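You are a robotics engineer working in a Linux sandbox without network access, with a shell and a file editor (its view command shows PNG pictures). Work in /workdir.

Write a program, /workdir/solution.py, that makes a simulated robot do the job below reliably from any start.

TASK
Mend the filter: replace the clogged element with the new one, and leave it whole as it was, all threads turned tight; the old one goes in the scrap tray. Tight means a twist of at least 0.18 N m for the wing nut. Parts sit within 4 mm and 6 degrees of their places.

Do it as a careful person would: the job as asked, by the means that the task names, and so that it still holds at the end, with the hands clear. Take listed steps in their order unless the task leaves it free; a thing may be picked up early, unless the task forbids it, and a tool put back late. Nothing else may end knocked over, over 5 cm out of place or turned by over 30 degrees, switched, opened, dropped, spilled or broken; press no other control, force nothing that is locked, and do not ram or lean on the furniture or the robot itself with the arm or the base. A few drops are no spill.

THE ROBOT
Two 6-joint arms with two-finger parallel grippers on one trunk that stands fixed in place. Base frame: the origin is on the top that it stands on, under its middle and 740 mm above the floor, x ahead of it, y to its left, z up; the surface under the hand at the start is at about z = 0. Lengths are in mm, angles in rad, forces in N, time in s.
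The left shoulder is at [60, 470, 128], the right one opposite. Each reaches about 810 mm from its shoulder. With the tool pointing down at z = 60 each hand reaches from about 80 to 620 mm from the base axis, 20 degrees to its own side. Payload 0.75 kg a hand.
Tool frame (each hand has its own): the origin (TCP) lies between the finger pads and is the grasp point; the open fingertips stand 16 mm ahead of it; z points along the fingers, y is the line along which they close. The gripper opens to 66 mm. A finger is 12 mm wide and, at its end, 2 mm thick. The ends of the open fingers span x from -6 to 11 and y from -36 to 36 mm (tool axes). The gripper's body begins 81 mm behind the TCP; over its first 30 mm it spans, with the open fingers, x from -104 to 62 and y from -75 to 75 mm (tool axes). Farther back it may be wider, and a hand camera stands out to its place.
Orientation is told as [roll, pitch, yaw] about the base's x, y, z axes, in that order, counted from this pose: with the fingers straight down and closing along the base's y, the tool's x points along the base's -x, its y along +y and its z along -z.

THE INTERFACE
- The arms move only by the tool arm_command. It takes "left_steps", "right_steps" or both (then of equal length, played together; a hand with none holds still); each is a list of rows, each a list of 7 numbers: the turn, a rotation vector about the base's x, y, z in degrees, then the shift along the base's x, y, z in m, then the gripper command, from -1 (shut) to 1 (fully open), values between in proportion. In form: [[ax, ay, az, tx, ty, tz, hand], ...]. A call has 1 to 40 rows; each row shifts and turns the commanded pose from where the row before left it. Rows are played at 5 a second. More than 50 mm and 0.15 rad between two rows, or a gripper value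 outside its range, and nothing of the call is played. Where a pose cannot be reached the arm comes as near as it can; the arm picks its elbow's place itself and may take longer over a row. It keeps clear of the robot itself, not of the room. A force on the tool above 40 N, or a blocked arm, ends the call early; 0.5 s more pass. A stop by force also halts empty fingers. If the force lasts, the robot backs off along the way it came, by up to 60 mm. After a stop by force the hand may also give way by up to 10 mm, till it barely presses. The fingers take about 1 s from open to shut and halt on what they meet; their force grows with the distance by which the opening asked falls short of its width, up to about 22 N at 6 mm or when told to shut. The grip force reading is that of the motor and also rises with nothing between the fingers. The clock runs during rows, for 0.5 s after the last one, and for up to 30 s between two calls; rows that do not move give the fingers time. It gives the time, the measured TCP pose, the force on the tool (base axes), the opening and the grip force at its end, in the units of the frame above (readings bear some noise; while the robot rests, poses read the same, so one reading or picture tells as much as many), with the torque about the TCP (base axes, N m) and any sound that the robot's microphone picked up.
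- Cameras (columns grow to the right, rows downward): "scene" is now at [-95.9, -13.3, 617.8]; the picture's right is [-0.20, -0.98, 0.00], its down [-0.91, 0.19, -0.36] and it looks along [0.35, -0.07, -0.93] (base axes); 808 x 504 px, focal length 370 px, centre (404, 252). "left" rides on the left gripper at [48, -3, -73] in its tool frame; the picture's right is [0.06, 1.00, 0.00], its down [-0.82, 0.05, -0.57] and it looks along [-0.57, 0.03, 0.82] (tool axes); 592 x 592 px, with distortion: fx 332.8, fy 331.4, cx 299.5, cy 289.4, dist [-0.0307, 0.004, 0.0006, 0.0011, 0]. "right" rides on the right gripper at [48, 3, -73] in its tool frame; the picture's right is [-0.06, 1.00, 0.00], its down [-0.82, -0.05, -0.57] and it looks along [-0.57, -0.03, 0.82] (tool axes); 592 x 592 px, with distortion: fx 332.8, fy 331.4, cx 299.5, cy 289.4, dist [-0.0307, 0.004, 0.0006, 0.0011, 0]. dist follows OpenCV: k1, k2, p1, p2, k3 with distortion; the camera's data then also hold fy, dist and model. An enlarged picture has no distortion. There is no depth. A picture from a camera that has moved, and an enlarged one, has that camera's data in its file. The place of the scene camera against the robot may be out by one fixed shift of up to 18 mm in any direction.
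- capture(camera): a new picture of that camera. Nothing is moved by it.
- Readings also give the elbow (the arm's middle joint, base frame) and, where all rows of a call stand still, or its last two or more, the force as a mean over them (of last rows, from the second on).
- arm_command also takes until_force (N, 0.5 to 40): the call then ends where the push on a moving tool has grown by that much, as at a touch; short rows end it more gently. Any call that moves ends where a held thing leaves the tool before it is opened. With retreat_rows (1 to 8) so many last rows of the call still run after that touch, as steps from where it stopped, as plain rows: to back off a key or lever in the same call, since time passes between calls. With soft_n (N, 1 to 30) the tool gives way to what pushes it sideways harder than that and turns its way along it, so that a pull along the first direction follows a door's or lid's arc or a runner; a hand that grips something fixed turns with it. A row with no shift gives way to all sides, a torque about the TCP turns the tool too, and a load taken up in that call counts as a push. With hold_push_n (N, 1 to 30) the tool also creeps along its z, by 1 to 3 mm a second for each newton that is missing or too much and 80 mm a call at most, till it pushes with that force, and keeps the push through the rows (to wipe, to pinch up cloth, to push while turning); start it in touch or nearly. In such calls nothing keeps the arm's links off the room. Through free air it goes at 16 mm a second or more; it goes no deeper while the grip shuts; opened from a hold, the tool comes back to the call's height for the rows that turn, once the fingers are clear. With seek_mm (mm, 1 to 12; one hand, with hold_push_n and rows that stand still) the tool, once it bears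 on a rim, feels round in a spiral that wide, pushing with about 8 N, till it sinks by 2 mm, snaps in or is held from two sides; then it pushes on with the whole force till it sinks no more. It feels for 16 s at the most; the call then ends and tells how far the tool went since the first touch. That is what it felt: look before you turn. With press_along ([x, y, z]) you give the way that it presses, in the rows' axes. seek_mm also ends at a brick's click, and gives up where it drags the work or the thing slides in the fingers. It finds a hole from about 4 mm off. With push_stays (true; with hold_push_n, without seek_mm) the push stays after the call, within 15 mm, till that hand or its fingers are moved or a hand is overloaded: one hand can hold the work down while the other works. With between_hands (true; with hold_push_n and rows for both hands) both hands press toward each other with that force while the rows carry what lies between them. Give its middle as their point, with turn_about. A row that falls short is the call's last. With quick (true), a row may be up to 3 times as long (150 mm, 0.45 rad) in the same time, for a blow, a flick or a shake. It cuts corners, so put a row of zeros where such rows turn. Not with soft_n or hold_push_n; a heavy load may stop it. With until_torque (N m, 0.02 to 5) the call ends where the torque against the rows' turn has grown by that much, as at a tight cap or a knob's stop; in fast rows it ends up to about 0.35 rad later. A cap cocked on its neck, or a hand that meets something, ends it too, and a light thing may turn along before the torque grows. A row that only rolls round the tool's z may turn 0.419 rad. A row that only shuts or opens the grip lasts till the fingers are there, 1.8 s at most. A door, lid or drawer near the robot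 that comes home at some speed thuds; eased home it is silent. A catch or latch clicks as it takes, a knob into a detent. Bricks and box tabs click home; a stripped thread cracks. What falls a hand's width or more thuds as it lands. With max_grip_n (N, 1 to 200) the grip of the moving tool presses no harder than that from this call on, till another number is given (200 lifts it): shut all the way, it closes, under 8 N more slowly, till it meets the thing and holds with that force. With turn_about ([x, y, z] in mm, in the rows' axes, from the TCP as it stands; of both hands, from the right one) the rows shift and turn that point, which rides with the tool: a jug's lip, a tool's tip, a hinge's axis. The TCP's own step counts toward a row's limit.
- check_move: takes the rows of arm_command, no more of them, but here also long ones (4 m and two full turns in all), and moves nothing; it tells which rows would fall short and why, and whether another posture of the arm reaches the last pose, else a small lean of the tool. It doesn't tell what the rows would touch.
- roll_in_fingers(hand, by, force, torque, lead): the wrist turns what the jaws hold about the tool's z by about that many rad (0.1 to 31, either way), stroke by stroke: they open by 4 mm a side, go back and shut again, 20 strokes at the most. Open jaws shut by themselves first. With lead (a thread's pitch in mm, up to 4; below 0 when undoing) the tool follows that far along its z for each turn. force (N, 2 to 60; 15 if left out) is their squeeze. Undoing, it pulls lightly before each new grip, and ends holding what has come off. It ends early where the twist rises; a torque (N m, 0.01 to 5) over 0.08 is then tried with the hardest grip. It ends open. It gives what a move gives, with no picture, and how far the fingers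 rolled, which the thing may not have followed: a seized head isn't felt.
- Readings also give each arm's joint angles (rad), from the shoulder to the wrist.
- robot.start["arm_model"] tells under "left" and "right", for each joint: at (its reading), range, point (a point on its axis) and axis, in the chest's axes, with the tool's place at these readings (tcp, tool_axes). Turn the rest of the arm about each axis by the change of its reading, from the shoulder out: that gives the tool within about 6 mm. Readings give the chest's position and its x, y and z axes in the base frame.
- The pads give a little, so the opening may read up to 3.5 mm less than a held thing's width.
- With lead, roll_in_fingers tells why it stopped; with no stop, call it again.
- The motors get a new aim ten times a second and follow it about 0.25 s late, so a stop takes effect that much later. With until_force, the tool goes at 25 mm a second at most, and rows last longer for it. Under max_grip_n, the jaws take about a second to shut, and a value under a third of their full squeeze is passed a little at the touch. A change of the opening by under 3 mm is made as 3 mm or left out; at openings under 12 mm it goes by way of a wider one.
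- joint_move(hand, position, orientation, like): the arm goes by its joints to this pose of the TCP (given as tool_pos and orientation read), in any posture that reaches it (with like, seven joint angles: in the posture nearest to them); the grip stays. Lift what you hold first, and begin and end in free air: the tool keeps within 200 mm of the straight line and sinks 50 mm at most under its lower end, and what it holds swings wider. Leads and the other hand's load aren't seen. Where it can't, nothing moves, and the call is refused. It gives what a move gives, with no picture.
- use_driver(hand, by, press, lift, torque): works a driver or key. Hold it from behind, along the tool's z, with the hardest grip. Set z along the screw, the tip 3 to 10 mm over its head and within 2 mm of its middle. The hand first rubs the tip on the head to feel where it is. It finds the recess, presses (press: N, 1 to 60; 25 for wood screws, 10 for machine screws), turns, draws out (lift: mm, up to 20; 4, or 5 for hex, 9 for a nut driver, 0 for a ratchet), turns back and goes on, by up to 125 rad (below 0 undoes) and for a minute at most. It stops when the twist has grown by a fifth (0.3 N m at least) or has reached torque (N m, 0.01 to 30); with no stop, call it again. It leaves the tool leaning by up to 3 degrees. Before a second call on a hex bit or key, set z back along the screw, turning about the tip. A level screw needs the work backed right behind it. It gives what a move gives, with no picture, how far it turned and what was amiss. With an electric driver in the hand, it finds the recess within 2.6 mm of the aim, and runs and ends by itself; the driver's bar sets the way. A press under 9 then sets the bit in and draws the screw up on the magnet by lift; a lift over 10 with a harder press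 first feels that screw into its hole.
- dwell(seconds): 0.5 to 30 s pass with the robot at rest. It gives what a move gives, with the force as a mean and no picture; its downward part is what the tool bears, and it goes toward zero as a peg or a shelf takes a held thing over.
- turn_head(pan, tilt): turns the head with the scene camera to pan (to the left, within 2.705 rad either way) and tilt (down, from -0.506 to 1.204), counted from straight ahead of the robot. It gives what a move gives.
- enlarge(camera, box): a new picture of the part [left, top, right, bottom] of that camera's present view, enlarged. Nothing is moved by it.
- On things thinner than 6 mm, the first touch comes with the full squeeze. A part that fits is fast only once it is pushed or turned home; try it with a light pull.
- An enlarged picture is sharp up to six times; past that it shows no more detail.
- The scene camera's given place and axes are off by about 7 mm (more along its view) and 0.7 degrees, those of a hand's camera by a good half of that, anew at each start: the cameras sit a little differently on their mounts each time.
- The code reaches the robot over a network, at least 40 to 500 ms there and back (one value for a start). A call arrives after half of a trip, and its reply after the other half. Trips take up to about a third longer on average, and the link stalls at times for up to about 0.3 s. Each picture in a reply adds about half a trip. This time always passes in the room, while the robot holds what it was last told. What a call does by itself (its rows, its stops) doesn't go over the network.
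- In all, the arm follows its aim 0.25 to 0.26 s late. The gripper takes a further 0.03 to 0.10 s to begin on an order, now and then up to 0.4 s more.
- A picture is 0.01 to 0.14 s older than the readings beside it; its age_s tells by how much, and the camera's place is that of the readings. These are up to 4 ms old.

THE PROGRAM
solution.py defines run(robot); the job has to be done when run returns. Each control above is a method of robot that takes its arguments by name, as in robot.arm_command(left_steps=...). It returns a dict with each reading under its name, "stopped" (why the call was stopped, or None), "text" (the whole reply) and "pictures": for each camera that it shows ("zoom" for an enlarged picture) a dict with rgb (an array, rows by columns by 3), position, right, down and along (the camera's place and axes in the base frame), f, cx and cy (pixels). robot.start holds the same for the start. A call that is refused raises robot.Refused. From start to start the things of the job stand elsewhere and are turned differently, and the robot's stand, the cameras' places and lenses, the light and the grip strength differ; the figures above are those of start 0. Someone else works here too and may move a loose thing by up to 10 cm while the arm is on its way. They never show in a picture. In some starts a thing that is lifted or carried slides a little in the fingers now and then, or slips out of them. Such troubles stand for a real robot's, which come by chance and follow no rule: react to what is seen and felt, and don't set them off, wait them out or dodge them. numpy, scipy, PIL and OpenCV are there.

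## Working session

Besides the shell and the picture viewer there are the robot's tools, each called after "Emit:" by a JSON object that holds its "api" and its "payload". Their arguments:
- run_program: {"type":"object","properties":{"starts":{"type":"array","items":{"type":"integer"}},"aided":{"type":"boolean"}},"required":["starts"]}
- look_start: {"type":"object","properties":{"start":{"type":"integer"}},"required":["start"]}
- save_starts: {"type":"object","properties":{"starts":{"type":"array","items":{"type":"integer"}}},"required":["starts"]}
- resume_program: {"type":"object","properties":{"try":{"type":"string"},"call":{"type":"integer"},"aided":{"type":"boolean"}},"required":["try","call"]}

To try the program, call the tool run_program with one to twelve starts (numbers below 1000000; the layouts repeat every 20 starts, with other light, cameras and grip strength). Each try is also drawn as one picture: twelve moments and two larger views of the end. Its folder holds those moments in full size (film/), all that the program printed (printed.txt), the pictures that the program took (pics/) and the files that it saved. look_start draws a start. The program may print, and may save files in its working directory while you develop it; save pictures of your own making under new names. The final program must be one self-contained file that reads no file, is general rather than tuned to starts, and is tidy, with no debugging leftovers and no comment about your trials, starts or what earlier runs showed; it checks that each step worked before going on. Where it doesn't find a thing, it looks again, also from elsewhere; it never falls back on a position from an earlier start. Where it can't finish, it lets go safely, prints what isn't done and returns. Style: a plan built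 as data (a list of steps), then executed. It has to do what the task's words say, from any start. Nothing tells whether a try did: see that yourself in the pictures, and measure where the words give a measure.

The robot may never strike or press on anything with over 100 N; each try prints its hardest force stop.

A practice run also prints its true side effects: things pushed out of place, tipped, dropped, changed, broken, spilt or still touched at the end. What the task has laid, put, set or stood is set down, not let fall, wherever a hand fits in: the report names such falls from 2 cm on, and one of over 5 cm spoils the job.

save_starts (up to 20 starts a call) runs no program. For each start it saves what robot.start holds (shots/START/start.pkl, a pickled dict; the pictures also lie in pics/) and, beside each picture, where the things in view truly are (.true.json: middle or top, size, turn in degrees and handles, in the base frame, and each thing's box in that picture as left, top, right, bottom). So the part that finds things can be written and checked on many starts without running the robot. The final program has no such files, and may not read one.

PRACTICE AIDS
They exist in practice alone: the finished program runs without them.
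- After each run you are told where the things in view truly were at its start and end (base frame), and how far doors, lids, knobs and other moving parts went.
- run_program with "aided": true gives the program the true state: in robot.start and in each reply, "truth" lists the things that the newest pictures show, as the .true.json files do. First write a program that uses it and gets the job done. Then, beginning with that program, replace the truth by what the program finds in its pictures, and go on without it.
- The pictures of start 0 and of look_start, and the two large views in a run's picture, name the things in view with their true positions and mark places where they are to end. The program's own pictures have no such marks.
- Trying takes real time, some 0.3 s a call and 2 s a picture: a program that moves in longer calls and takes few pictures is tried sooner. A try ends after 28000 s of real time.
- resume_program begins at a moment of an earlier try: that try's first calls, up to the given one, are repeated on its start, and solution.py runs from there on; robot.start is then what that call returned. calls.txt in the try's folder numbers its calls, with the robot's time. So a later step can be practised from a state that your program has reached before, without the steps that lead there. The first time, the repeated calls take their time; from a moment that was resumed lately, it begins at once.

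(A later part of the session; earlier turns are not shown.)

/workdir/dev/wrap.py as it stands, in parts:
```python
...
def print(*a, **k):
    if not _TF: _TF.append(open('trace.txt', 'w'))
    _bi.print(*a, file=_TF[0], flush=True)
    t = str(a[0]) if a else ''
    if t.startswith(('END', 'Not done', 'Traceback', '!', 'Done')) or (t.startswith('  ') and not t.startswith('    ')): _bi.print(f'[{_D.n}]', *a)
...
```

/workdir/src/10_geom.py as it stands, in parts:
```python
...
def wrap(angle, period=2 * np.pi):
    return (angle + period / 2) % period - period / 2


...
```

Emit:
{"api": "run_program", "payload": {"starts": [143,144,145,146,147,148,149,150,151,152,153,154]}}

```text
start 143: the program ran to its end; ended at 806 s after 521 calls; force stops 0; side effects: none; picture: runs/035_start143/film.png
truly, at the start (base frame, mm): new element middle [151.0, -200.0, 33.0], turned -95.0 degrees; filter cover middle [150.0, 0.0, 110.0], turned -90.0 degrees; wing nut middle [150.0, 0.0, 156.0], turned -90.0 degrees; scrap tray top [150.0, 270.0, 4.0], turned -90.0 degrees; diesel filter leaflet middle [374.0, 65.0, 133.0], turned -80.0 degrees; fuel filter box middle [470.0, -455.0, 45.0], turned -93.0 degrees; fuel filter box middle [460.0, -550.0, 45.0], turned -85.0 degrees; scrap tray middle [150.0, 270.0, 15.0], turned -90.0 degrees
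truly, at the end (base frame, mm): new element middle [150.0, 1.0, 73.0], turned -95.0 degrees; filter cover middle [150.0, -1.0, 110.0], turned -91.0 degrees; wing nut middle [150.0, 0.0, 156.0], turned -121.0 degrees; clogged element middle [152.0, 270.0, 37.0], turned -74.0 degrees; scrap tray top [150.0, 270.0, 4.0], turned -90.0 degrees; scrap tray middle [150.0, 270.0, 15.0], turned -90.0 degrees; spray can middle [460.0, 560.0, 100.0], turned -90.0 degrees; fuel filter box middle [470.0, -455.0, 45.0], turned -93.0 degrees; fuel filter box middle [460.0, -550.0, 45.0], turned -85.0 degrees
get the hands' cameras ready
look over the bench
unscrew the wing nut
  arm_command was refused: row 27 steps farther than a row can; nothing moved
take the cover off
take the spring off
put the clogged element in the scrap tray
fit the new element
put the spring back
put the cover back
put the wing nut on
tighten the wing nut
take the hands clear
Done: the filter is mended.

start 144: the program ran to its end; ended at 784 s after 509 calls; force stops 0; side effects: none; picture: runs/035_start144/film.png
truly, at the start (base frame, mm): new element middle [105.0, -48.0, 33.0], turned 96.0 degrees; filter cover middle [250.0, 0.0, 110.0], turned -90.0 degrees; wing nut middle [250.0, 0.0, 156.0], turned -90.0 degrees; scrap tray top [250.0, 270.0, 4.0], turned -90.0 degrees; scrap tray middle [250.0, 270.0, 15.0], turned -90.0 degrees; fuel filter box middle [570.0, -455.0, 45.0], turned -93.0 degrees; fuel filter box middle [560.0, -550.0, 45.0], turned -85.0 degrees; diesel filter leaflet middle [468.0, -83.0, 133.0], turned -102.0 degrees
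truly, at the end (base frame, mm): filter cover middle [250.0, 0.0, 110.0], turned -105.0 degrees; wing nut middle [250.0, 0.0, 156.0], turned 108.0 degrees; clogged element middle [251.0, 269.0, 37.0], turned -77.0 degrees; scrap tray top [250.0, 270.0, 4.0], turned -90.0 degrees; scrap tray middle [250.0, 270.0, 15.0], turned -90.0 degrees
get the hands' cameras ready
look over the bench
unscrew the wing nut
take the cover off
take the spring off
put the clogged element in the scrap tray
fit the new element
put the spring back
put the cover back
put the wing nut on
tighten the wing nut
take the hands clear
Done: the filter is mended.

start 145: the program ran to its end; ended at 715 s after 517 calls; force stops 0; side effects: none; picture: runs/035_start145/film.png
truly, at the start (base frame, mm): new element middle [166.0, -89.0, 33.0], turned -88.0 degrees; filter cover middle [250.0, 0.0, 110.0], turned -90.0 degrees; wing nut middle [250.0, 0.0, 156.0], turned -90.0 degrees; scrap tray top [250.0, 270.0, 4.0], turned -90.0 degrees; scrap tray middle [250.0, 270.0, 15.0], turned -90.0 degrees; diesel filter leaflet middle [415.0, -36.0, 133.0], turned -88.0 degrees; fuel filter box middle [570.0, -455.0, 45.0], turned -93.0 degrees; fuel filter box middle [560.0, -550.0, 45.0], turned -85.0 degrees
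truly, at the end (base frame, mm): filter cover middle [250.0, 1.0, 110.0], turned -90.0 degrees; wing nut middle [250.0, 0.0, 156.0], turned -88.0 degrees; clogged element middle [249.0, 270.0, 37.0], turned -61.0 degrees; scrap tray top [250.0, 270.0, 4.0], turned -90.0 degrees; scrap tray middle [250.0, 270.0, 15.0], turned -90.0 degrees
get the hands' cameras ready
look over the bench
unscrew the wing nut
take the cover off
take the spring off
put the clogged element in the scrap tray
fit the new element
put the spring back
put the cover back
put the wing nut on
tighten the wing nut
take the hands clear
Done: the filter is mended.

start 146: the program ran to its end; ended at 988 s after 595 calls; force stops 0; side effects: none; picture: runs/035_start146/film.png
truly, at the start (base frame, mm): new element middle [357.0, -138.0, 33.0], turned 122.0 degrees; filter cover middle [250.0, 50.0, 110.0], turned -90.0 degrees; wing nut middle [250.0, 50.0, 156.0], turned -90.0 degrees; scrap tray top [250.0, 320.0, 4.0], turned -90.0 degrees; diesel filter leaflet middle [514.0, 73.0, 133.0], turned -89.0 degrees; scrap tray middle [250.0, 320.0, 15.0], turned -90.0 degrees; fuel filter box middle [560.0, -500.0, 45.0], turned -85.0 degrees; fuel filter box middle [570.0, -405.0, 45.0], turned -93.0 degrees
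truly, at the end (base frame, mm): new element middle [250.0, 50.0, 73.0], turned 147.0 degrees; hold-down spring middle [250.0, 50.0, 114.0], turned -90.0 degrees; filter cover middle [250.0, 50.0, 110.0], turned -100.0 degrees; wing nut middle [250.0, 50.0, 156.0], turned 95.0 degrees; clogged element middle [251.0, 319.0, 37.0], turned -66.0 degrees; scrap tray top [250.0, 320.0, 4.0], turned -90.0 degrees; scrap tray middle [250.0, 320.0, 15.0], turned -90.0 degrees
get the hands' cameras ready
look over the bench
unscrew the wing nut
take the cover off
take the spring off
put the clogged element in the scrap tray
  the clogged element has slipped out of the fingers
  the clogged element has slipped out of the fingers
fit the new element
put the spring back
put the cover back
put the wing nut on
tighten the wing nut
take the hands clear
Done: the filter is mended.

start 147: the program ran to its end; ended at 843 s after 493 calls; force stops 0; side effects: none; picture: runs/035_start147/film.png
truly, at the start (base frame, mm): new element middle [81.0, -256.0, 33.0], turned 36.0 degrees; filter cover middle [200.0, 0.0, 110.0], turned -90.0 degrees; wing nut middle [200.0, 0.0, 156.0], turned -90.0 degrees; scrap tray top [200.0, 270.0, 4.0], turned -90.0 degrees; diesel filter leaflet middle [390.0, -93.0, 133.0], turned -79.0 degrees; scrap tray middle [200.0, 270.0, 15.0], turned -90.0 degrees
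truly, at the end (base frame, mm): filter cover middle [200.0, 0.0, 110.0], turned -105.0 degrees; wing nut middle [200.0, 0.0, 156.0], turned 62.0 degrees; clogged element middle [200.0, 269.0, 37.0], turned -60.0 degrees; scrap tray top [200.0, 270.0, 4.0], turned -90.0 degrees; scrap tray middle [200.0, 270.0, 15.0], turned -90.0 degrees; spray can middle [510.0, 560.0, 100.0], turned -90.0 degrees; fuel filter box middle [520.0, -455.0, 45.0], turned -93.0 degrees; fuel filter box middle [510.0, -550.0, 45.0], turned -85.0 degrees
get the hands' cameras ready
look over the bench
unscrew the wing nut
take the cover off
take the spring off
put the clogged element in the scrap tray
fit the new element
put the spring back
put the cover back
put the wing nut on
tighten the wing nut
take the hands clear
Done: the filter is mended.

start 148: the program ran to its end; ended at 951 s after 509 calls; force stops 0; side effects: none; picture: runs/035_start148/film.png
truly, at the start (base frame, mm): new element middle [324.0, -44.0, 33.0], turned 72.0 degrees; filter cover middle [300.0, 100.0, 110.0], turned -90.0 degrees; wing nut middle [300.0, 100.0, 156.0], turned -90.0 degrees; scrap tray top [300.0, 370.0, 4.0], turned -90.0 degrees; scrap tray middle [300.0, 370.0, 15.0], turned -90.0 degrees; fuel filter box middle [610.0, -450.0, 45.0], turned -85.0 degrees; fuel filter box middle [620.0, -355.0, 45.0], turned -93.0 degrees
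truly, at the end (base frame, mm): filter cover middle [300.0, 101.0, 110.0], turned -89.0 degrees; wing nut middle [300.0, 100.0, 156.0], turned -86.0 degrees; clogged element middle [299.0, 369.0, 37.0], turned -45.0 degrees; scrap tray top [300.0, 370.0, 4.0], turned -90.0 degrees; scrap tray middle [300.0, 370.0, 15.0], turned -90.0 degrees
get the hands' cameras ready
look over the bench
unscrew the wing nut
take the cover off
take the spring off
put the clogged element in the scrap tray
fit the new element
put the spring back
put the cover back
put the wing nut on
tighten the wing nut
take the hands clear
Done: the filter is mended.

start 149: the program ran to its end; ended at 878 s after 551 calls; force stops 0; side effects: none; picture: runs/035_start149/film.png
truly, at the start (base frame, mm): new element middle [343.0, -67.0, 33.0], turned 56.0 degrees; filter cover middle [250.0, 0.0, 110.0], turned -90.0 degrees; wing nut middle [250.0, 0.0, 156.0], turned -90.0 degrees; scrap tray top [250.0, 270.0, 4.0], turned -90.0 degrees; scrap tray middle [250.0, 270.0, 15.0], turned -90.0 degrees; diesel filter leaflet middle [500.0, -21.0, 133.0], turned -89.0 degrees; fuel filter box middle [570.0, -455.0, 45.0], turned -93.0 degrees; fuel filter box middle [560.0, -550.0, 45.0], turned -85.0 degrees
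truly, at the end (base frame, mm): new element middle [248.0, 1.0, 73.0], turned 113.0 degrees; filter cover middle [250.0, 1.0, 110.0], turned -90.0 degrees; wing nut middle [250.0, 0.0, 156.0], turned 30.0 degrees; clogged element middle [250.0, 270.0, 37.0], turned -61.0 degrees; scrap tray top [250.0, 270.0, 4.0], turned -90.0 degrees; scrap tray middle [250.0, 270.0, 15.0], turned -90.0 degrees
get the hands' cameras ready
look over the bench
unscrew the wing nut
take the cover off
take the spring off
put the clogged element in the scrap tray
fit the new element
put the spring back
put the cover back
put the wing nut on
tighten the wing nut
take the hands clear
Done: the filter is mended.

start 150: the program ran to its end; ended at 765 s after 499 calls; force stops 0; side effects: none; picture: runs/035_start150/film.png
truly, at the start (base frame, mm): new element middle [274.0, -215.0, 33.0], turned 24.0 degrees; filter cover middle [250.0, -50.0, 110.0], turned -90.0 degrees; wing nut middle [250.0, -50.0, 156.0], turned -90.0 degrees; scrap tray top [250.0, 220.0, 4.0], turned -90.0 degrees; diesel filter leaflet middle [464.0, 16.0, 133.0], turned -86.0 degrees; scrap tray middle [250.0, 220.0, 15.0], turned -90.0 degrees
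truly, at the end (base frame, mm): new element middle [249.0, -49.0, 73.0], turned 24.0 degrees; filter cover middle [251.0, -50.0, 110.0], turned -90.0 degrees; wing nut middle [250.0, -50.0, 156.0], turned -9.0 degrees; clogged element middle [255.0, 218.0, 37.0], turned -75.0 degrees; scrap tray top [250.0, 220.0, 4.0], turned -90.0 degrees; scrap tray middle [250.0, 220.0, 15.0], turned -90.0 degrees; spray can middle [560.0, 510.0, 100.0], turned -90.0 degrees
get the hands' cameras ready
look over the bench
unscrew the wing nut
take the cover off
take the spring off
put the clogged element in the scrap tray
fit the new element
put the spring back
put the cover back
put the wing nut on
tighten the wing nut
take the hands clear
Done: the filter is mended.

start 151: the program ran to its end; ended at 768 s after 519 calls; force stops 0; side effects: none; picture: runs/035_start151/film.png
truly, at the start (base frame, mm): new element middle [105.0, -238.0, 33.0], turned 90.0 degrees; filter cover middle [200.0, 0.0, 110.0], turned -90.0 degrees; wing nut middle [200.0, 0.0, 156.0], turned -90.0 degrees; scrap tray top [200.0, 270.0, 4.0], turned -90.0 degrees; diesel filter leaflet middle [454.0, -115.0, 133.0], turned -92.0 degrees; scrap tray middle [200.0, 270.0, 15.0], turned -90.0 degrees
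truly, at the end (base frame, mm): filter cover middle [200.0, 0.0, 110.0], turned -89.0 degrees; wing nut middle [200.0, 0.0, 156.0], turned -119.0 degrees; clogged element middle [201.0, 268.0, 37.0], turned -76.0 degrees; scrap tray top [200.0, 270.0, 4.0], turned -90.0 degrees; scrap tray middle [200.0, 270.0, 15.0], turned -90.0 degrees; spray can middle [510.0, 560.0, 100.0], turned -90.0 degrees; fuel filter box middle [520.0, -455.0, 45.0], turned -93.0 degrees; fuel filter box middle [510.0, -550.0, 45.0], turned -85.0 degrees
get the hands' cameras ready
look over the bench
unscrew the wing nut
take the cover off
take the spring off
put the clogged element in the scrap tray
fit the new element
put the spring back
put the cover back
put the wing nut on
tighten the wing nut
take the hands clear
Done: the filter is mended.

start 152: the program ran to its end; ended at 826 s after 542 calls; force stops 0; side effects: none; picture: runs/035_start152/film.png
truly, at the start (base frame, mm): new element middle [46.0, -91.0, 33.0], turned -7.0 degrees; filter cover middle [200.0, 0.0, 110.0], turned -90.0 degrees; wing nut middle [200.0, 0.0, 156.0], turned -90.0 degrees; scrap tray top [200.0, 270.0, 4.0], turned -90.0 degrees; scrap tray middle [200.0, 270.0, 15.0], turned -90.0 degrees; fuel filter box middle [520.0, -455.0, 45.0], turned -93.0 degrees; fuel filter box middle [510.0, -550.0, 45.0], turned -85.0 degrees; diesel filter leaflet middle [429.0, -109.0, 133.0], turned -81.0 degrees
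truly, at the end (base frame, mm): filter cover middle [200.0, 0.0, 110.0], turned -90.0 degrees; wing nut middle [200.0, 0.0, 156.0], turned 63.0 degrees; clogged element middle [200.0, 271.0, 37.0], turned -74.0 degrees; scrap tray top [200.0, 270.0, 4.0], turned -90.0 degrees; scrap tray middle [200.0, 270.0, 15.0], turned -90.0 degrees; spray can middle [510.0, 560.0, 100.0], turned -90.0 degrees; fuel filter box middle [520.0, -455.0, 45.0], turned -93.0 degrees
get the hands' cameras ready
look over the bench
unscrew the wing nut
take the cover off
take the spring off
put the clogged element in the scrap tray
fit the new element
  the new element is not where it was
put the spring back
put the cover back
put the wing nut on
tighten the wing nut
take the hands clear
Done: the filter is mended.

start 153: the program ran to its end; ended at 936 s after 533 calls; force stops 0; side effects: none; picture: runs/035_start153/film.png
truly, at the start (base frame, mm): new element middle [160.0, -169.0, 33.0], turned -84.0 degrees; filter cover middle [300.0, -100.0, 110.0], turned -90.0 degrees; wing nut middle [300.0, -100.0, 156.0], turned -90.0 degrees; scrap tray top [300.0, 170.0, 4.0], turned -90.0 degrees; diesel filter leaflet middle [524.0, -84.0, 133.0], turned -101.0 degrees; spray can middle [610.0, 460.0, 100.0], turned -90.0 degrees; scrap tray middle [300.0, 170.0, 15.0], turned -90.0 degrees
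truly, at the end (base frame, mm): filter cover middle [301.0, -100.0, 110.0], turned -89.0 degrees; wing nut middle [300.0, -100.0, 156.0], turned 30.0 degrees; clogged element middle [308.0, 166.0, 37.0], turned -15.0 degrees; scrap tray top [300.0, 170.0, 4.0], turned -90.0 degrees; scrap tray middle [300.0, 170.0, 15.0], turned -90.0 degrees
get the hands' cameras ready
look over the bench
unscrew the wing nut
take the cover off
take the spring off
put the clogged element in the scrap tray
  the clogged element did not come down on its place
fit the new element
put the spring back
put the cover back
put the wing nut on
tighten the wing nut
take the hands clear
Done: the filter is mended.

start 154: the program ran to its end; ended at 906 s after 575 calls; force stops 0; side effects: none; picture: runs/035_start154/film.png
truly, at the start (base frame, mm): new element middle [266.0, -226.0, 33.0], turned 0.0 degrees; filter cover middle [350.0, -50.0, 110.0], turned -90.0 degrees; wing nut middle [350.0, -50.0, 156.0], turned -90.0 degrees; scrap tray top [350.0, 220.0, 4.0], turned -90.0 degrees; scrap tray middle [350.0, 220.0, 15.0], turned -90.0 degrees; diesel filter leaflet middle [593.0, 45.0, 133.0], turned -87.0 degrees
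truly, at the end (base frame, mm): new element middle [351.0, -51.0, 73.0], turned 13.0 degrees; filter cover middle [350.0, -51.0, 110.0], turned -90.0 degrees; wing nut middle [350.0, -50.0, 156.0], turned 45.0 degrees; clogged element middle [348.0, 221.0, 37.0], turned -60.0 degrees; scrap tray top [350.0, 220.0, 4.0], turned -90.0 degrees; scrap tray middle [350.0, 220.0, 15.0], turned -90.0 degrees
get the hands' cameras ready
look over the bench
unscrew the wing nut
take the cover off
take the spring off
put the clogged element in the scrap tray
fit the new element
put the spring back
put the cover back
put the wing nut on
tighten the wing nut
take the hands clear
Done: the filter is mended.
```

```bash
cd /workdir && cat mk.sh && sed -n 1,80p dev/wrap.py && grep -n -i "refus" runs/035_start143/calls.txt; sed -n 1,24p runs/035_start143/calls.txt; grep -n -v "arm_command" runs/035_start153/calls.txt | sed -n 45,95p | tr '\n' ';'
```

```text
#!/bin/sh
# mk.sh            -> final program;  mk.sh dev [extra.py] -> with the logging wrapper
cd /workdir
if [ "$1" = dev ]; then cat src/*.py dev/wrap.py $2 > solution.py; else cat src/*.py > solution.py; fi
python3 -c "import ast;ast.parse(open('solution.py').read())" && wc -l solution.py


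# ================= DEV WRAPPER
import pickle as _pk, sys as _sys, os as _os, time as _time, traceback as _tb, copy as _copy
np.set_printoptions(precision=1, suppress=True, linewidth=200)
exec(open('/workdir/dev/util.py').read())
np.set_printoptions(precision=1, suppress=True, linewidth=200)
import builtins as _bi
_TF = []
def print(*a, **k):
    if not _TF: _TF.append(open('trace.txt', 'w'))
    _bi.print(*a, file=_TF[0], flush=True)
    t = str(a[0]) if a else ''
    if t.startswith(('END', 'Not done', 'Traceback', '!', 'Done')) or (t.startswith('  ') and not t.startswith('    ')): _bi.print(f'[{_D.n}]', *a)
class _D: n = 0; log = []; job = None; k = 0; fits = []; t = 0; truth = {}
class _Robot:
    def __init__(s, r): s.r = r; s.start = r.start; s.Refused = r.Refused
    def __getattr__(s, name):
        def f(**k):
            _D.n += 1
            r = getattr(s.r, name)(**k)
            _D.t = r.get('t', _D.t)
            rec = {a: b for a, b in r.items() if a != 'pictures'}
            rec.update(n=_D.n, name=name, args=k); _D.log.append(rec)
            for t in r.get('truth') or []:
                if 'centre' in t: _D.truth[t['name']] = (_D.n, t)
            if r.get('stopped') or 'seek_mm' in k or 'out of reach' in r.get('text', ''):
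                h = 'left' if 'left_steps' in k or k.get('hand') == 'left' else 'right'
                print(f'    [{_D.n}] STOP', r.get('stopped'), '|', [l for l in r['text'].split('\n') if not l.startswith(('t:', 'left', 'right', 'chest', 'head', 'stopped'))], r.get(h + '_tool_pos'), r.get(h + '_contact_force'), r.get(h + '_moment'))
            return r
        return f
_locate = locate
_TN = {'wing nut': 'wing nut', 'cover': 'filter cover', 'spring': 'hold-down spring', 'new element': 'new element', 'clogged element': 'clogged element'}
def _truth(name):
    n, t = _D.truth.get(_TN.get(name, name), (None, None))
    return '' if t is None else f"TRUE[{n}] {t['centre'][:2]} z{t['foot_top_z']} yaw{t['yaw']} tilt{t['tilt']}"
def locate(view, bodies, own, starts, doubt, slack, pivot):
    t0 = _time.time()
    pose, share = _locate(view, bodies, own, starts, doubt, slack, pivot)
    fr = _sys._getframe(1)
    while fr.f_code.co_name in ('<genexpr>', 'best_of'): fr = fr.f_back
    who = fr.f_code.co_name; part = fr.f_locals.get('part') or (fr.f_locals['self'].held if who == 'see_load' else None)
    part = part or next((p for p in _D.job.bench.parts.values() if p.loose_shape is bodies[own][0]), None)
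    name = part.name if part is not None and who != 'pin' else ''
    d = pose(pivot) - starts[0](pivot)
    print(f'    [{_D.n}] {_D.t:.0f}s {who} {name} share {share:.2f} moved {d} at {pose.p} tilt {np.degrees(pose.z[:2]) if pose.tilt < 30 or pose.tilt > 150 else round(pose.tilt)} yaw {np.degrees(pose.yaw):.0f}', _truth(name), f'({_time.time()-t0:.1f}s)')
    B = list(bodies); B[own] = (B[own][0], pose); _D.k += 1
    _os.makedirs('dbg', exist_ok=True)
    im = overlay(view, B, [own]); cv2.putText(im, f'{_D.n} {who} {name} {share:.2f}', (3, 18), 0, 0.6, (255, 255, 0), 2)
    cv2.imwrite(f'dbg/{_D.n:04d}_{_D.k:03d}_{who}.jpg', im[..., ::-1], [1, 88])
    _D.fits.append(dict(n=_D.n, who=who, name=name, cam=(view.camera.R, view.camera.p), gains=view.gains, own=own, doubt=doubt, slack=slack, pivot=pivot,
        starts=[(s.R, s.p) for s in starts], pose=(pose.R, pose.p), share=share,
        bodies=[([(s.points.astype(np.float32), s.colour, s.weight, s.facing) for s in S], (P.R, P.p)) for S, P in bodies]))
    return pose, share
def _trace(cls, name, after=None):
    f = getattr(cls, name)
    def g(self, *a, **k):
        r = f(self, *a, **k)
        if after: after(self, a, k, r)
        return r
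    setattr(cls, name, g)
def _show(h, what):
    print(f'    [{_D.n}] {_D.t:.0f}s {what} {h.side[0]} at {h.pose.p} yaw {np.degrees(h.pose.yaw):.0f} J6 {h.joints[5]:.2f} o {h.opening} F {h.reading("contact_force")} M {h.reading("moment").tolist()}',
          f'load {h.load.p} {np.degrees(h.load.z[:2])}' if h.held else '', 'off', h.offset, 'sag', (h.sag * 1000).round().astype(int))
_trace(Hand, 'settle', lambda s, a, k, r: _show(s, f'settle miss {s.pose.p - a[0].p}'))
_trace(Hand, 'touch_down', lambda s, a, k, r: _show(s, f'touch_down {r}'))
_trace(Hand, 'ease_to', lambda s, a, k, r: _show(s, f'ease_to {r} miss {s.pose.p - a[0].p}'))
_trace(Hand, 'set_opening', lambda s, a, k, r: _show(s, f'opening'))
_trace(Job, 'cross', lambda s, a, k, r: _show(a[0], f'cross miss {a[0].pose.p - a[1].p}'))
_trace(Hand, 'roll', lambda s, a, k, r: _show(s, f'roll {a[0]:.1f} {r}'))
_trace(Hand, 'turn_on', lambda s, a, k, r: print(f'    [{_D.n}] turn_on J6 {s.joints[5]:.3f} M {s.twist} o {s.opening}'))
_trace(Job, 'twist_home', lambda s, a, k, r: print(f'! twist_home {r} M {a[0].twist} friction {a[1]:.2f}'))
_trace(Bench, 'route', lambda s, a, k, r: a[1] is a[0].pose and print('    route', a[0].name, a[1].p, f'tilt {a[1].tilt:.0f} yaw {np.degrees(a[1].yaw):.0f}', a[2] and a[2].p, r and (r.hand.side, r.last_lean, round(np.degrees(r.pose.yaw)))))
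_trace(Bench, 'landing', lambda s, a, k, r: print('    landing', k, r and (r[0], a[0].lean, round(np.degrees(r[1].yaw)))))
_trace(Bench, 'way_out', lambda s, a, k, r: print('! way_out', a[0].name, a[0].pose(a[0].middle), r[0] and (r[0].hand.side, r[0].pose.p, round(180 - r[0].pose.tilt), round(np.degrees(r[0].pose.yaw))), r[1]))
_init = Job.__init__
def _i(self, robot): _init(self, robot); _D.job = self
Job.__init__ = _i
_carry = carry_out
def _snap(job):
1 1.3 s joint_move
2 1.6 s enlarge
3 3.7 s joint_move
4 3.9 s enlarge
5 5.5 s turn_head
6 5.6 s capture
7 5.8 s enlarge
8 6.4 s capture
9 6.7 s capture
10 7.0 s enlarge
11 7.4 s capture
12 7.7 s enlarge
13 8.1 s capture
14 8.4 s enlarge
15 15.0 s arm_command
16 15.1 s enlarge
17 15.3 s enlarge
18 17.6 s arm_command
19 17.7 s enlarge
20 19.3 s arm_command
21 20.6 s arm_command
22 21.8 s arm_command
23 23.1 s arm_command
24 24.2 s arm_command
172:172 289.7 s enlarge;174:174 293.0 s enlarge;178:178 298.1 s enlarge;182:182 304.9 s enlarge;184:184 309.8 s enlarge;190:190 321.1 s joint_move;191:191 321.5 s enlarge;193:193 326.2 s capture;194:194 326.8 s enlarge;196:196 336.8 s enlarge;198:198 340.2 s enlarge;203:203 346.9 s enlarge;207:207 355.7 s enlarge;209:209 361.0 s enlarge;214:214 373.1 s joint_move;215:215 373.6 s enlarge;221:221 384.4 s joint_move;222:222 384.8 s enlarge;224:224 391.7 s capture;225:225 392.4 s enlarge;227:227 401.5 s enlarge;229:229 404.6 s enlarge;233:233 409.6 s enlarge;239:239 418.0 s enlarge;241:241 425.5 s enlarge;248:248 438.1 s joint_move;249:249 438.5 s enlarge;252:252 449.6 s enlarge;256:256 454.5 s enlarge;261:261 461.2 s enlarge;265:265 467.1 s enlarge;267:267 472.3 s enlarge;272:272 478.3 s enlarge;276:276 482.9 s enlarge;301:301 523.8 s enlarge;303:303 529.2 s enlarge;305:305 531.6 s enlarge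;310:310 538.5 s enlarge;317:317 548.1 s enlarge;319:319 553.4 s enlarge;324:324 559.3 s enlarge;329:329 565.2 s enlarge;332:332 568.6 s enlarge;346:346 589.9 s enlarge;348:348 594.9 s enlarge;350:350 597.1 s enlarge;354:354 602.3 s enlarge;358:358 607.8 s enlarge;360:360 613.2 s enlarge;365:365 619.5 s enlarge;367:367 621.5 s enlarge;
```

View /workdir/runs/035_start153/film.png

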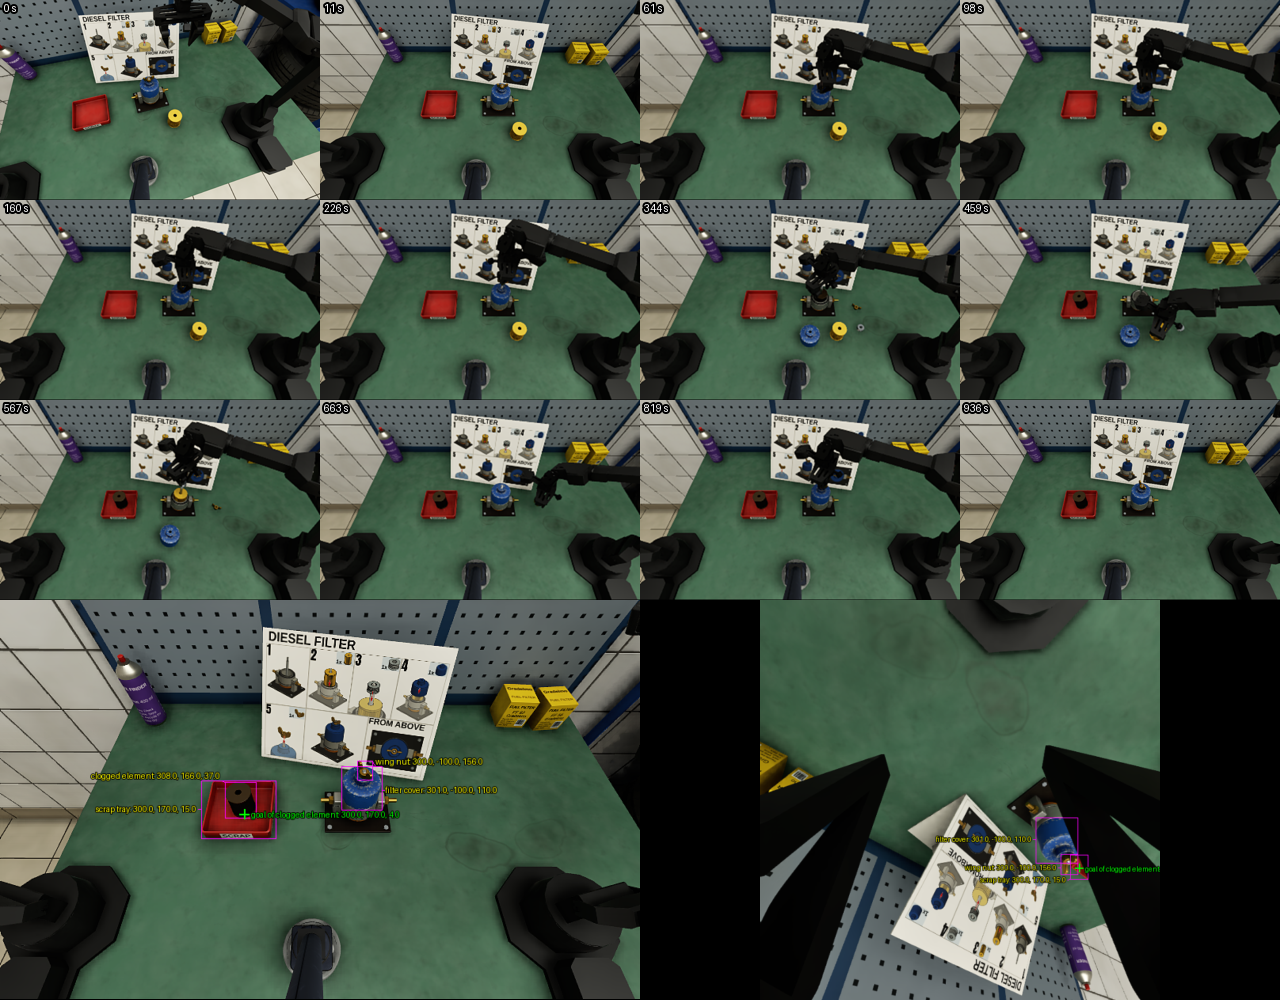

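```bash
cd /workdir && python3 - <<'E'
s=open('dev/wrap.py').read()
old="            r = getattr(s.r, name)(**k)\n"
new="""            try: r = getattr(s.r, name)(**k)
            except s.r.Refused as e:
                print(f'! refused {name} {e}')
                for h in ('left_steps', 'right_steps'):
                    for row in k.get(h, []): print('     row', np.round(row[:3], 1).tolist(), np.round(np.array(row[3:6]) * 1000, 1).tolist())
                raise
"""
assert old in s
open('dev/wrap.py','w').write(s.replace(old,new))
E
sh mk.sh dev
```

```text
1944 solution.py
```

Emit:
{"api": "run_program", "payload": {"starts": [143,153], "aided": true}}

```text
start 143: the program ran to its end; ended at 823 s after 545 calls; force stops 0; side effects: none; picture: runs/036_start143/film.png
truly, at the start (base frame, mm): new element middle [151.0, -200.0, 33.0], turned -95.0 degrees; filter cover middle [150.0, 0.0, 110.0], turned -90.0 degrees; wing nut middle [150.0, 0.0, 156.0], turned -90.0 degrees; scrap tray top [150.0, 270.0, 4.0], turned -90.0 degrees; diesel filter leaflet middle [374.0, 65.0, 133.0], turned -80.0 degrees; fuel filter box middle [470.0, -455.0, 45.0], turned -93.0 degrees; fuel filter box middle [460.0, -550.0, 45.0], turned -85.0 degrees; scrap tray middle [150.0, 270.0, 15.0], turned -90.0 degrees
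truly, at the end (base frame, mm): new element middle [150.0, -1.0, 73.0], turned -95.0 degrees; filter cover middle [150.0, 0.0, 110.0], turned -91.0 degrees; wing nut middle [150.0, 0.0, 156.0], turned -117.0 degrees; clogged element middle [154.0, 269.0, 37.0], turned -75.0 degrees; scrap tray top [150.0, 270.0, 4.0], turned -90.0 degrees; scrap tray middle [150.0, 270.0, 15.0], turned -90.0 degrees; spray can middle [460.0, 560.0, 100.0], turned -90.0 degrees; fuel filter box middle [470.0, -455.0, 45.0], turned -93.0 degrees; fuel filter box middle [460.0, -550.0, 45.0], turned -85.0 degrees
[31] ! refused arm_command row 27 steps farther than a row can; nothing moved
[31]   arm_command was refused: row 27 steps farther than a row can; nothing moved
[540] ! twist_home True M 0.53 friction 0.11
[545] Done: the filter is mended.
[545] END calls 545 sim 823.3 real 667 cpu 27

start 153: the program ran to its end; ended at 919 s after 521 calls; force stops 0; side effects: none; picture: runs/036_start153/film.png
truly, at the start (base frame, mm): new element middle [160.0, -169.0, 33.0], turned -84.0 degrees; filter cover middle [300.0, -100.0, 110.0], turned -90.0 degrees; wing nut middle [300.0, -100.0, 156.0], turned -90.0 degrees; scrap tray top [300.0, 170.0, 4.0], turned -90.0 degrees; diesel filter leaflet middle [524.0, -84.0, 133.0], turned -101.0 degrees; spray can middle [610.0, 460.0, 100.0], turned -90.0 degrees; scrap tray middle [300.0, 170.0, 15.0], turned -90.0 degrees
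truly, at the end (base frame, mm): filter cover middle [301.0, -100.0, 110.0], turned -90.0 degrees; wing nut middle [300.0, -100.0, 156.0], turned 32.0 degrees; clogged element middle [309.0, 168.0, 37.0], turned -14.0 degrees; scrap tray top [300.0, 170.0, 4.0], turned -90.0 degrees
[516] ! twist_home True M 0.52 friction 0.11
[521] Done: the filter is mended.
[521] END calls 521 sim 918.6 real 740 cpu 27
```

```bash
cd /workdir && grep -n -B8 -A36 "! refused" runs/036_start143/trace.txt | cut -c1-230; echo; grep -n "clogged\|touch_down\|scrap" runs/036_start153/trace.txt | cut -c1-260 | tail -40
```

```text
28-    [25] 24s sight wing nut share 0.66 moved [-0.1 -0.1  0.3] at [150.5  -5.9 144.7] tilt [ 0.8 -0.4] yaw -180 TRUE[25] [150.0, 0.0] z[144.0, 168.0] yaw-90.0 tilt0 (0.2s)
29-    [26] 27s roll -3.1 False r at [152.4  -6.7 163.4] yaw -90 J6 2.98 o 65.9 F [ 1.1  6.2 -0.4] M [-0.01, 0.02, 0.09]  off [ 3.1 -8.7 -2.8] sag [  0 -17 -14   0   2   0]
30-    [27] 27s pin  share 0.85 moved [-1.3 -0.6 -0.2] at [147.7  -7.6  -0.1] tilt [1.4 1. ] yaw -0  (0.1s)
31-    [27] 27s sight wing nut share 0.57 moved [ 0.  -0.2 -0.7] at [150.9  -6.2 144. ] tilt [-1.   0.7] yaw -0 TRUE[27] [150.0, 0.0] z[144.0, 168.0] yaw-90.0 tilt0 (0.2s)
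32-    [28] 30s roll 3.1 False r at [151.2  -8.7 163.8] yaw 90 J6 -0.15 o 65.9 F [-0.9  0.9 -1.9] M [0.09, -0.01, -0.06]  off [ 2.  -9.6 -2.7] sag [  0 -17 -14   0   2   0]
33-    [29] 30s pin  share 0.88 moved [1.3 0.3 0.1] at [153.8  -4.5   0.1] tilt [-1.4 -0.9] yaw -0  (0.1s)
34-    [29] 30s sight wing nut share 0.66 moved [-0.1  0.1  0.3] at [150.4  -5.7 144.3] tilt [ 0.9 -0.5] yaw 0 TRUE[29] [150.0, 0.0] z[144.0, 168.0] yaw-90.0 tilt0 (0.2s)
35-    [30] 33s roll -3.1 False r at [152.1  -7.7 164.1] yaw -90 J6 2.98 o 65.9 F [ 0.4 -0.2 -1.4] M [0.09, -0.04, 0.06]  off [ 3.  -8.5 -2.7] sag [  0 -17 -14   0   2   0]
36:! refused arm_command row 27 steps farther than a row can; nothing moved
37-     row [3.6, 2.6, 0.3] [0.3, -0.6, 0.1]
38-     row [3.7, 2.4, -0.0] [0.6, -0.9, 0.9]
39-     row [3.6, 2.7, -0.3] [-0.5, 0.2, -0.4]
40-     row [3.7, 2.5, -0.7] [0.4, -0.0, 0.4]
41-     row [3.5, 2.8, -0.6] [-0.8, 0.2, -0.4]
42-     row [3.6, 2.4, -1.1] [0.7, -0.1, 0.4]
43-     row [3.5, 2.8, -0.9] [-1.0, 0.2, -0.3]
44-     row [3.5, 2.5, -1.5] [1.0, -0.1, 0.2]
45-     row [3.4, 2.9, -1.2] [-1.3, 0.3, -0.2]
46-     row [3.3, 2.5, -1.8] [1.2, -0.2, 0.1]
47-     row [3.2, 2.9, -1.5] [-1.4, 0.3, -0.0]
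48-     row [3.1, 2.5, -2.1] [1.4, -0.2, -0.1]
49-     row [3.0, 3.0, -1.8] [-1.4, 0.4, 0.1]
50-     row [2.8, 2.6, -2.4] [1.4, -0.3, -0.2]
51-     row [2.8, 3.0, -2.1] [-1.4, 0.4, 0.2]
52-     row [2.6, 2.7, -2.7] [1.4, -0.3, -0.2]
53-     row [1.8, 3.4, -2.0] [-3.7, 1.5, -5.6]
54-     row [1.6, 3.0, -2.6] [-1.0, 0.7, -6.2]
55-     row [2.1, 3.1, -2.6] [-1.2, 0.5, 0.5]
56-     row [1.9, 2.7, -3.1] [1.3, -0.4, -0.4]
57-     row [1.8, 3.1, -2.8] [-1.0, 0.6, 0.6]
58-     row [1.6, 2.8, -3.2] [1.0, -0.5, -0.6]
59-     row [1.5, 3.1, -3.0] [-0.7, 0.6, 0.6]
60-     row [1.2, 2.9, -3.3] [0.7, -0.5, -0.6]
61-     row [1.1, 3.1, -3.2] [-0.4, 0.6, 0.7]
62-     row [0.9, 3.0, -3.3] [0.3, -0.6, -0.7]
63-     row [-10.7, 8.4, 10.6] [-44.4, 6.7, -11.9]
64-     row [-11.6, 2.4, 1.3] [-11.8, -4.2, -10.2]
65-     row [-6.7, -2.4, -6.9] [19.5, -2.7, 6.9]
66-     row [2.4, -4.7, -11.6] [36.6, 3.6, 38.2]
67-     row [-0.2, 2.8, -3.0] [0.4, 1.1, -6.0]
68-     row [-0.4, 2.8, -3.1] [0.1, 0.4, -6.8]
69-     row [0.3, 2.6, -3.1] [0.3, 0.3, 0.2]
70-     row [0.2, 2.6, -3.0] [-0.2, -0.3, -0.6]
71-     row [0.1, 5.0, -6.2] [0.1, 0.1, -0.5]
72-     row [-0.4, 4.9, -6.2] [0.1, 0.1, -0.6]

141:    [147] 245s touch_down True r at [ 281.2 -258.7   18.3] yaw 60 J6 -0.44 o 16.6 F [ 0.5 -0.1 -0.3] M [0.06, -0.1, 0.0] load [ 280.  -260.     0.4] [ 0.7 -0.3] off [-8.4 18.4 -1.6] sag [ -1 -19  -7   0  -3  -2]
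168:    [168] 283s touch_down True r at [141.5 -38.3  69.6] yaw 75 J6 -0.03 o 33.3 F [-0.2 -0.5 -0.8] M [0.17, 0.03, 0.0] load [141.3 -37.8  -0.1] [ 0.  -0.3] off [-7.7 19.  -1. ] sag [  1 -21  -8  -2  -3   2]
195:    [189] 322s touch_down True r at [ 181.7 -259.6   19.9] yaw 135 J6 -1.46 o 27.8 F [ 0.3 -0.8 -0.1] M [0.08, -0.03, -0.02] load [ 181.4 -259.2   -0.4] [-0.7 -0.3] off [-7.9 18.5 -1. ] sag [  6 -16 -10  -2   0   4]
198:put the clogged element in the scrap tray
202:    route clogged element [294.  -85.5  40. ] tilt 0 yaw -0 [296.1 180.4   4. ] None
203:    route clogged element [294.  -85.5  40. ] tilt 0 yaw -0 None ('right', 0, 45)
206:    [198] 344s sight clogged element share 0.65 moved [-2.5 -1.7  3.3] at [289.8 -88.4  43.4] tilt [3.  2.1] yaw 1 TRUE[198] [300.0, -100.0] z[40.0, 106.0] yaw-90.0 tilt0 (0.0s)
209:    [200] 348s sight clogged element share 0.80 moved [-1.7 -1.3 -2. ] at [291.1 -87.6  41.4] tilt [2.  1.5] yaw 2 TRUE[200] [300.0, -100.0] z[40.0, 106.0] yaw-90.0 tilt0 (0.0s)
213:    [205] 354s sight clogged element share 0.65 moved [-2.  -1.6  0. ] at [290.8 -88.   41.5] tilt [2.1 1.6] yaw 1 TRUE[205] [300.0, -100.0] z[40.0, 106.0] yaw-90.0 tilt0 (0.0s)
216:    [210] 364s see_load clogged element share 0.63 moved [-1.3  0.1  2.7] at [-0.8 -0.  64.5] tilt [0.9 0.2] yaw 44 TRUE[210] [299.0, -100.0] z[167.0, 233.0] yaw-90.0 tilt0 (0.0s)
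217:    [210] 364s see_load clogged element share 0.64 moved [-1.4  0.1  2.7] at [-1.  -0.  64.5] tilt [1.  0.2] yaw 44 TRUE[210] [299.0, -100.0] z[167.0, 233.0] yaw-90.0 tilt0 (0.1s)
220:    [212] 370s see_load clogged element share 0.68 moved [ 0.8  0.  -0.6] at [ 0.5  0.1 63.9] tilt [0. 0.] yaw 44 TRUE[212] [161.0, 45.0] z[86.0, 153.0] yaw-59.0 tilt1 (0.0s)
221:    [212] 370s see_load clogged element share 0.70 moved [-0.5  0.2  2.1] at [ 0.6  0.2 63.8] tilt [-0.1 -0.1] yaw 45 TRUE[212] [161.0, 45.0] z[86.0, 153.0] yaw-59.0 tilt1 (0.1s)
225:    [215] 376s touch_down True r at [161.3  61.6  62.4] yaw 76 J6 -0.04 o 54.1 F [1.1 2.9 0.7] M [0.0, 0.02, 0.03] load [161.3  61.5  -1.5] [-0.2 -0.3] off [-8.  18.8 -0.5] sag [  0 -17 -13   0   3   5]
227:    [219] 381s sight clogged element share 0.89 moved [-0.2 -0.4 -0.4] at [160.9  60.8  -0.4] tilt [-0.  -0.1] yaw 31 TRUE[219] [165.0, 48.0] z[0.0, 66.0] yaw-59.0 tilt0 (0.0s)
228:    route clogged element [160.9  60.7   0. ] tilt 0 yaw 31 [296.1 180.4   4. ] ('left', 0, -90)
231:    [222] 394s sight clogged element share 0.83 moved [-4.7  6.1  1.7] at [156.   66.2   1.7] tilt [0.3 0.9] yaw 31 TRUE[222] [165.0, 48.0] z[0.0, 66.0] yaw-59.0 tilt0 (0.0s)
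233:    [224] 397s sight clogged element share 0.74 moved [ 0.1 -0.4 -0.7] at [156.4  66.3  -0.7] tilt [0.1 0.9] yaw 29 TRUE[224] [165.0, 48.0] z[0.0, 66.0] yaw-59.0 tilt0 (0.0s)
236:    [229] 404s sight clogged element share 0.72 moved [ 0.2 -0.2 -0.7] at [156.6  66.6  -0.7] tilt [0.1 0.8] yaw 26 TRUE[229] [165.0, 48.0] z[0.0, 66.0] yaw-59.0 tilt0 (0.0s)
239:    [234] 411s see_load clogged element share 0.67 moved [-0.6 -0.2  0.1] at [ 0.2 -0.2 62.5] tilt [0.4 0.1] yaw -117 TRUE[234] [164.0, 48.0] z[29.0, 95.0] yaw-59.0 tilt0 (0.0s)
240:    [234] 411s see_load clogged element share 0.68 moved [-0.6 -0.2  0.1] at [ 0.2 -0.2 62.5] tilt [0.4 0.1] yaw -117 TRUE[234] [164.0, 48.0] z[29.0, 95.0] yaw-59.0 tilt0 (0.1s)
242:    [236] 416s see_load clogged element share 0.61 moved [-0.1  0.1  0.1] at [-0.2  0.  62.6] tilt [ 0.9 -0.2] yaw -118 TRUE[236] [304.0, 162.0] z[81.0, 148.0] yaw-14.0 tilt0 (0.0s)
243:    [236] 416s see_load clogged element share 0.62 moved [-0.6 -0.1  0.1] at [-0.3  0.2 62.5] tilt [ 1.3 -0.5] yaw -117 TRUE[236] [304.0, 162.0] z[81.0, 148.0] yaw-14.0 tilt0 (0.1s)
244:    [236] 416s scrap clogged element share 0.77 moved [ 5.3 10.9 -7.7] at [298.8 189.4  -7.6] tilt [4.9 3.6] yaw 2 TRUE[236] [304.0, 162.0] z[81.0, 148.0] yaw-14.0 tilt0 (0.0s)
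249:    [240] 424s touch_down True l at [301.1 186.8  66.1] yaw -45 J6 0.10 o 55.1 F [-1.4  1.9  1. ] M [-0.15, -0.1, 0.01] load [302.  185.8   3.4] [-1.4  1.2] off [-8.  18.8 -0.8] sag [  1 -18 -17  -1   7  -2]
251:    [244] 429s sight clogged element share 0.90 moved [-0.4 -0.2  0.5] at [300.2 186.7   4.5] tilt [-0.2  0.5] yaw 73 TRUE[244] [309.0, 168.0] z[4.0, 70.0] yaw-14.0 tilt0 (0.0s)
```

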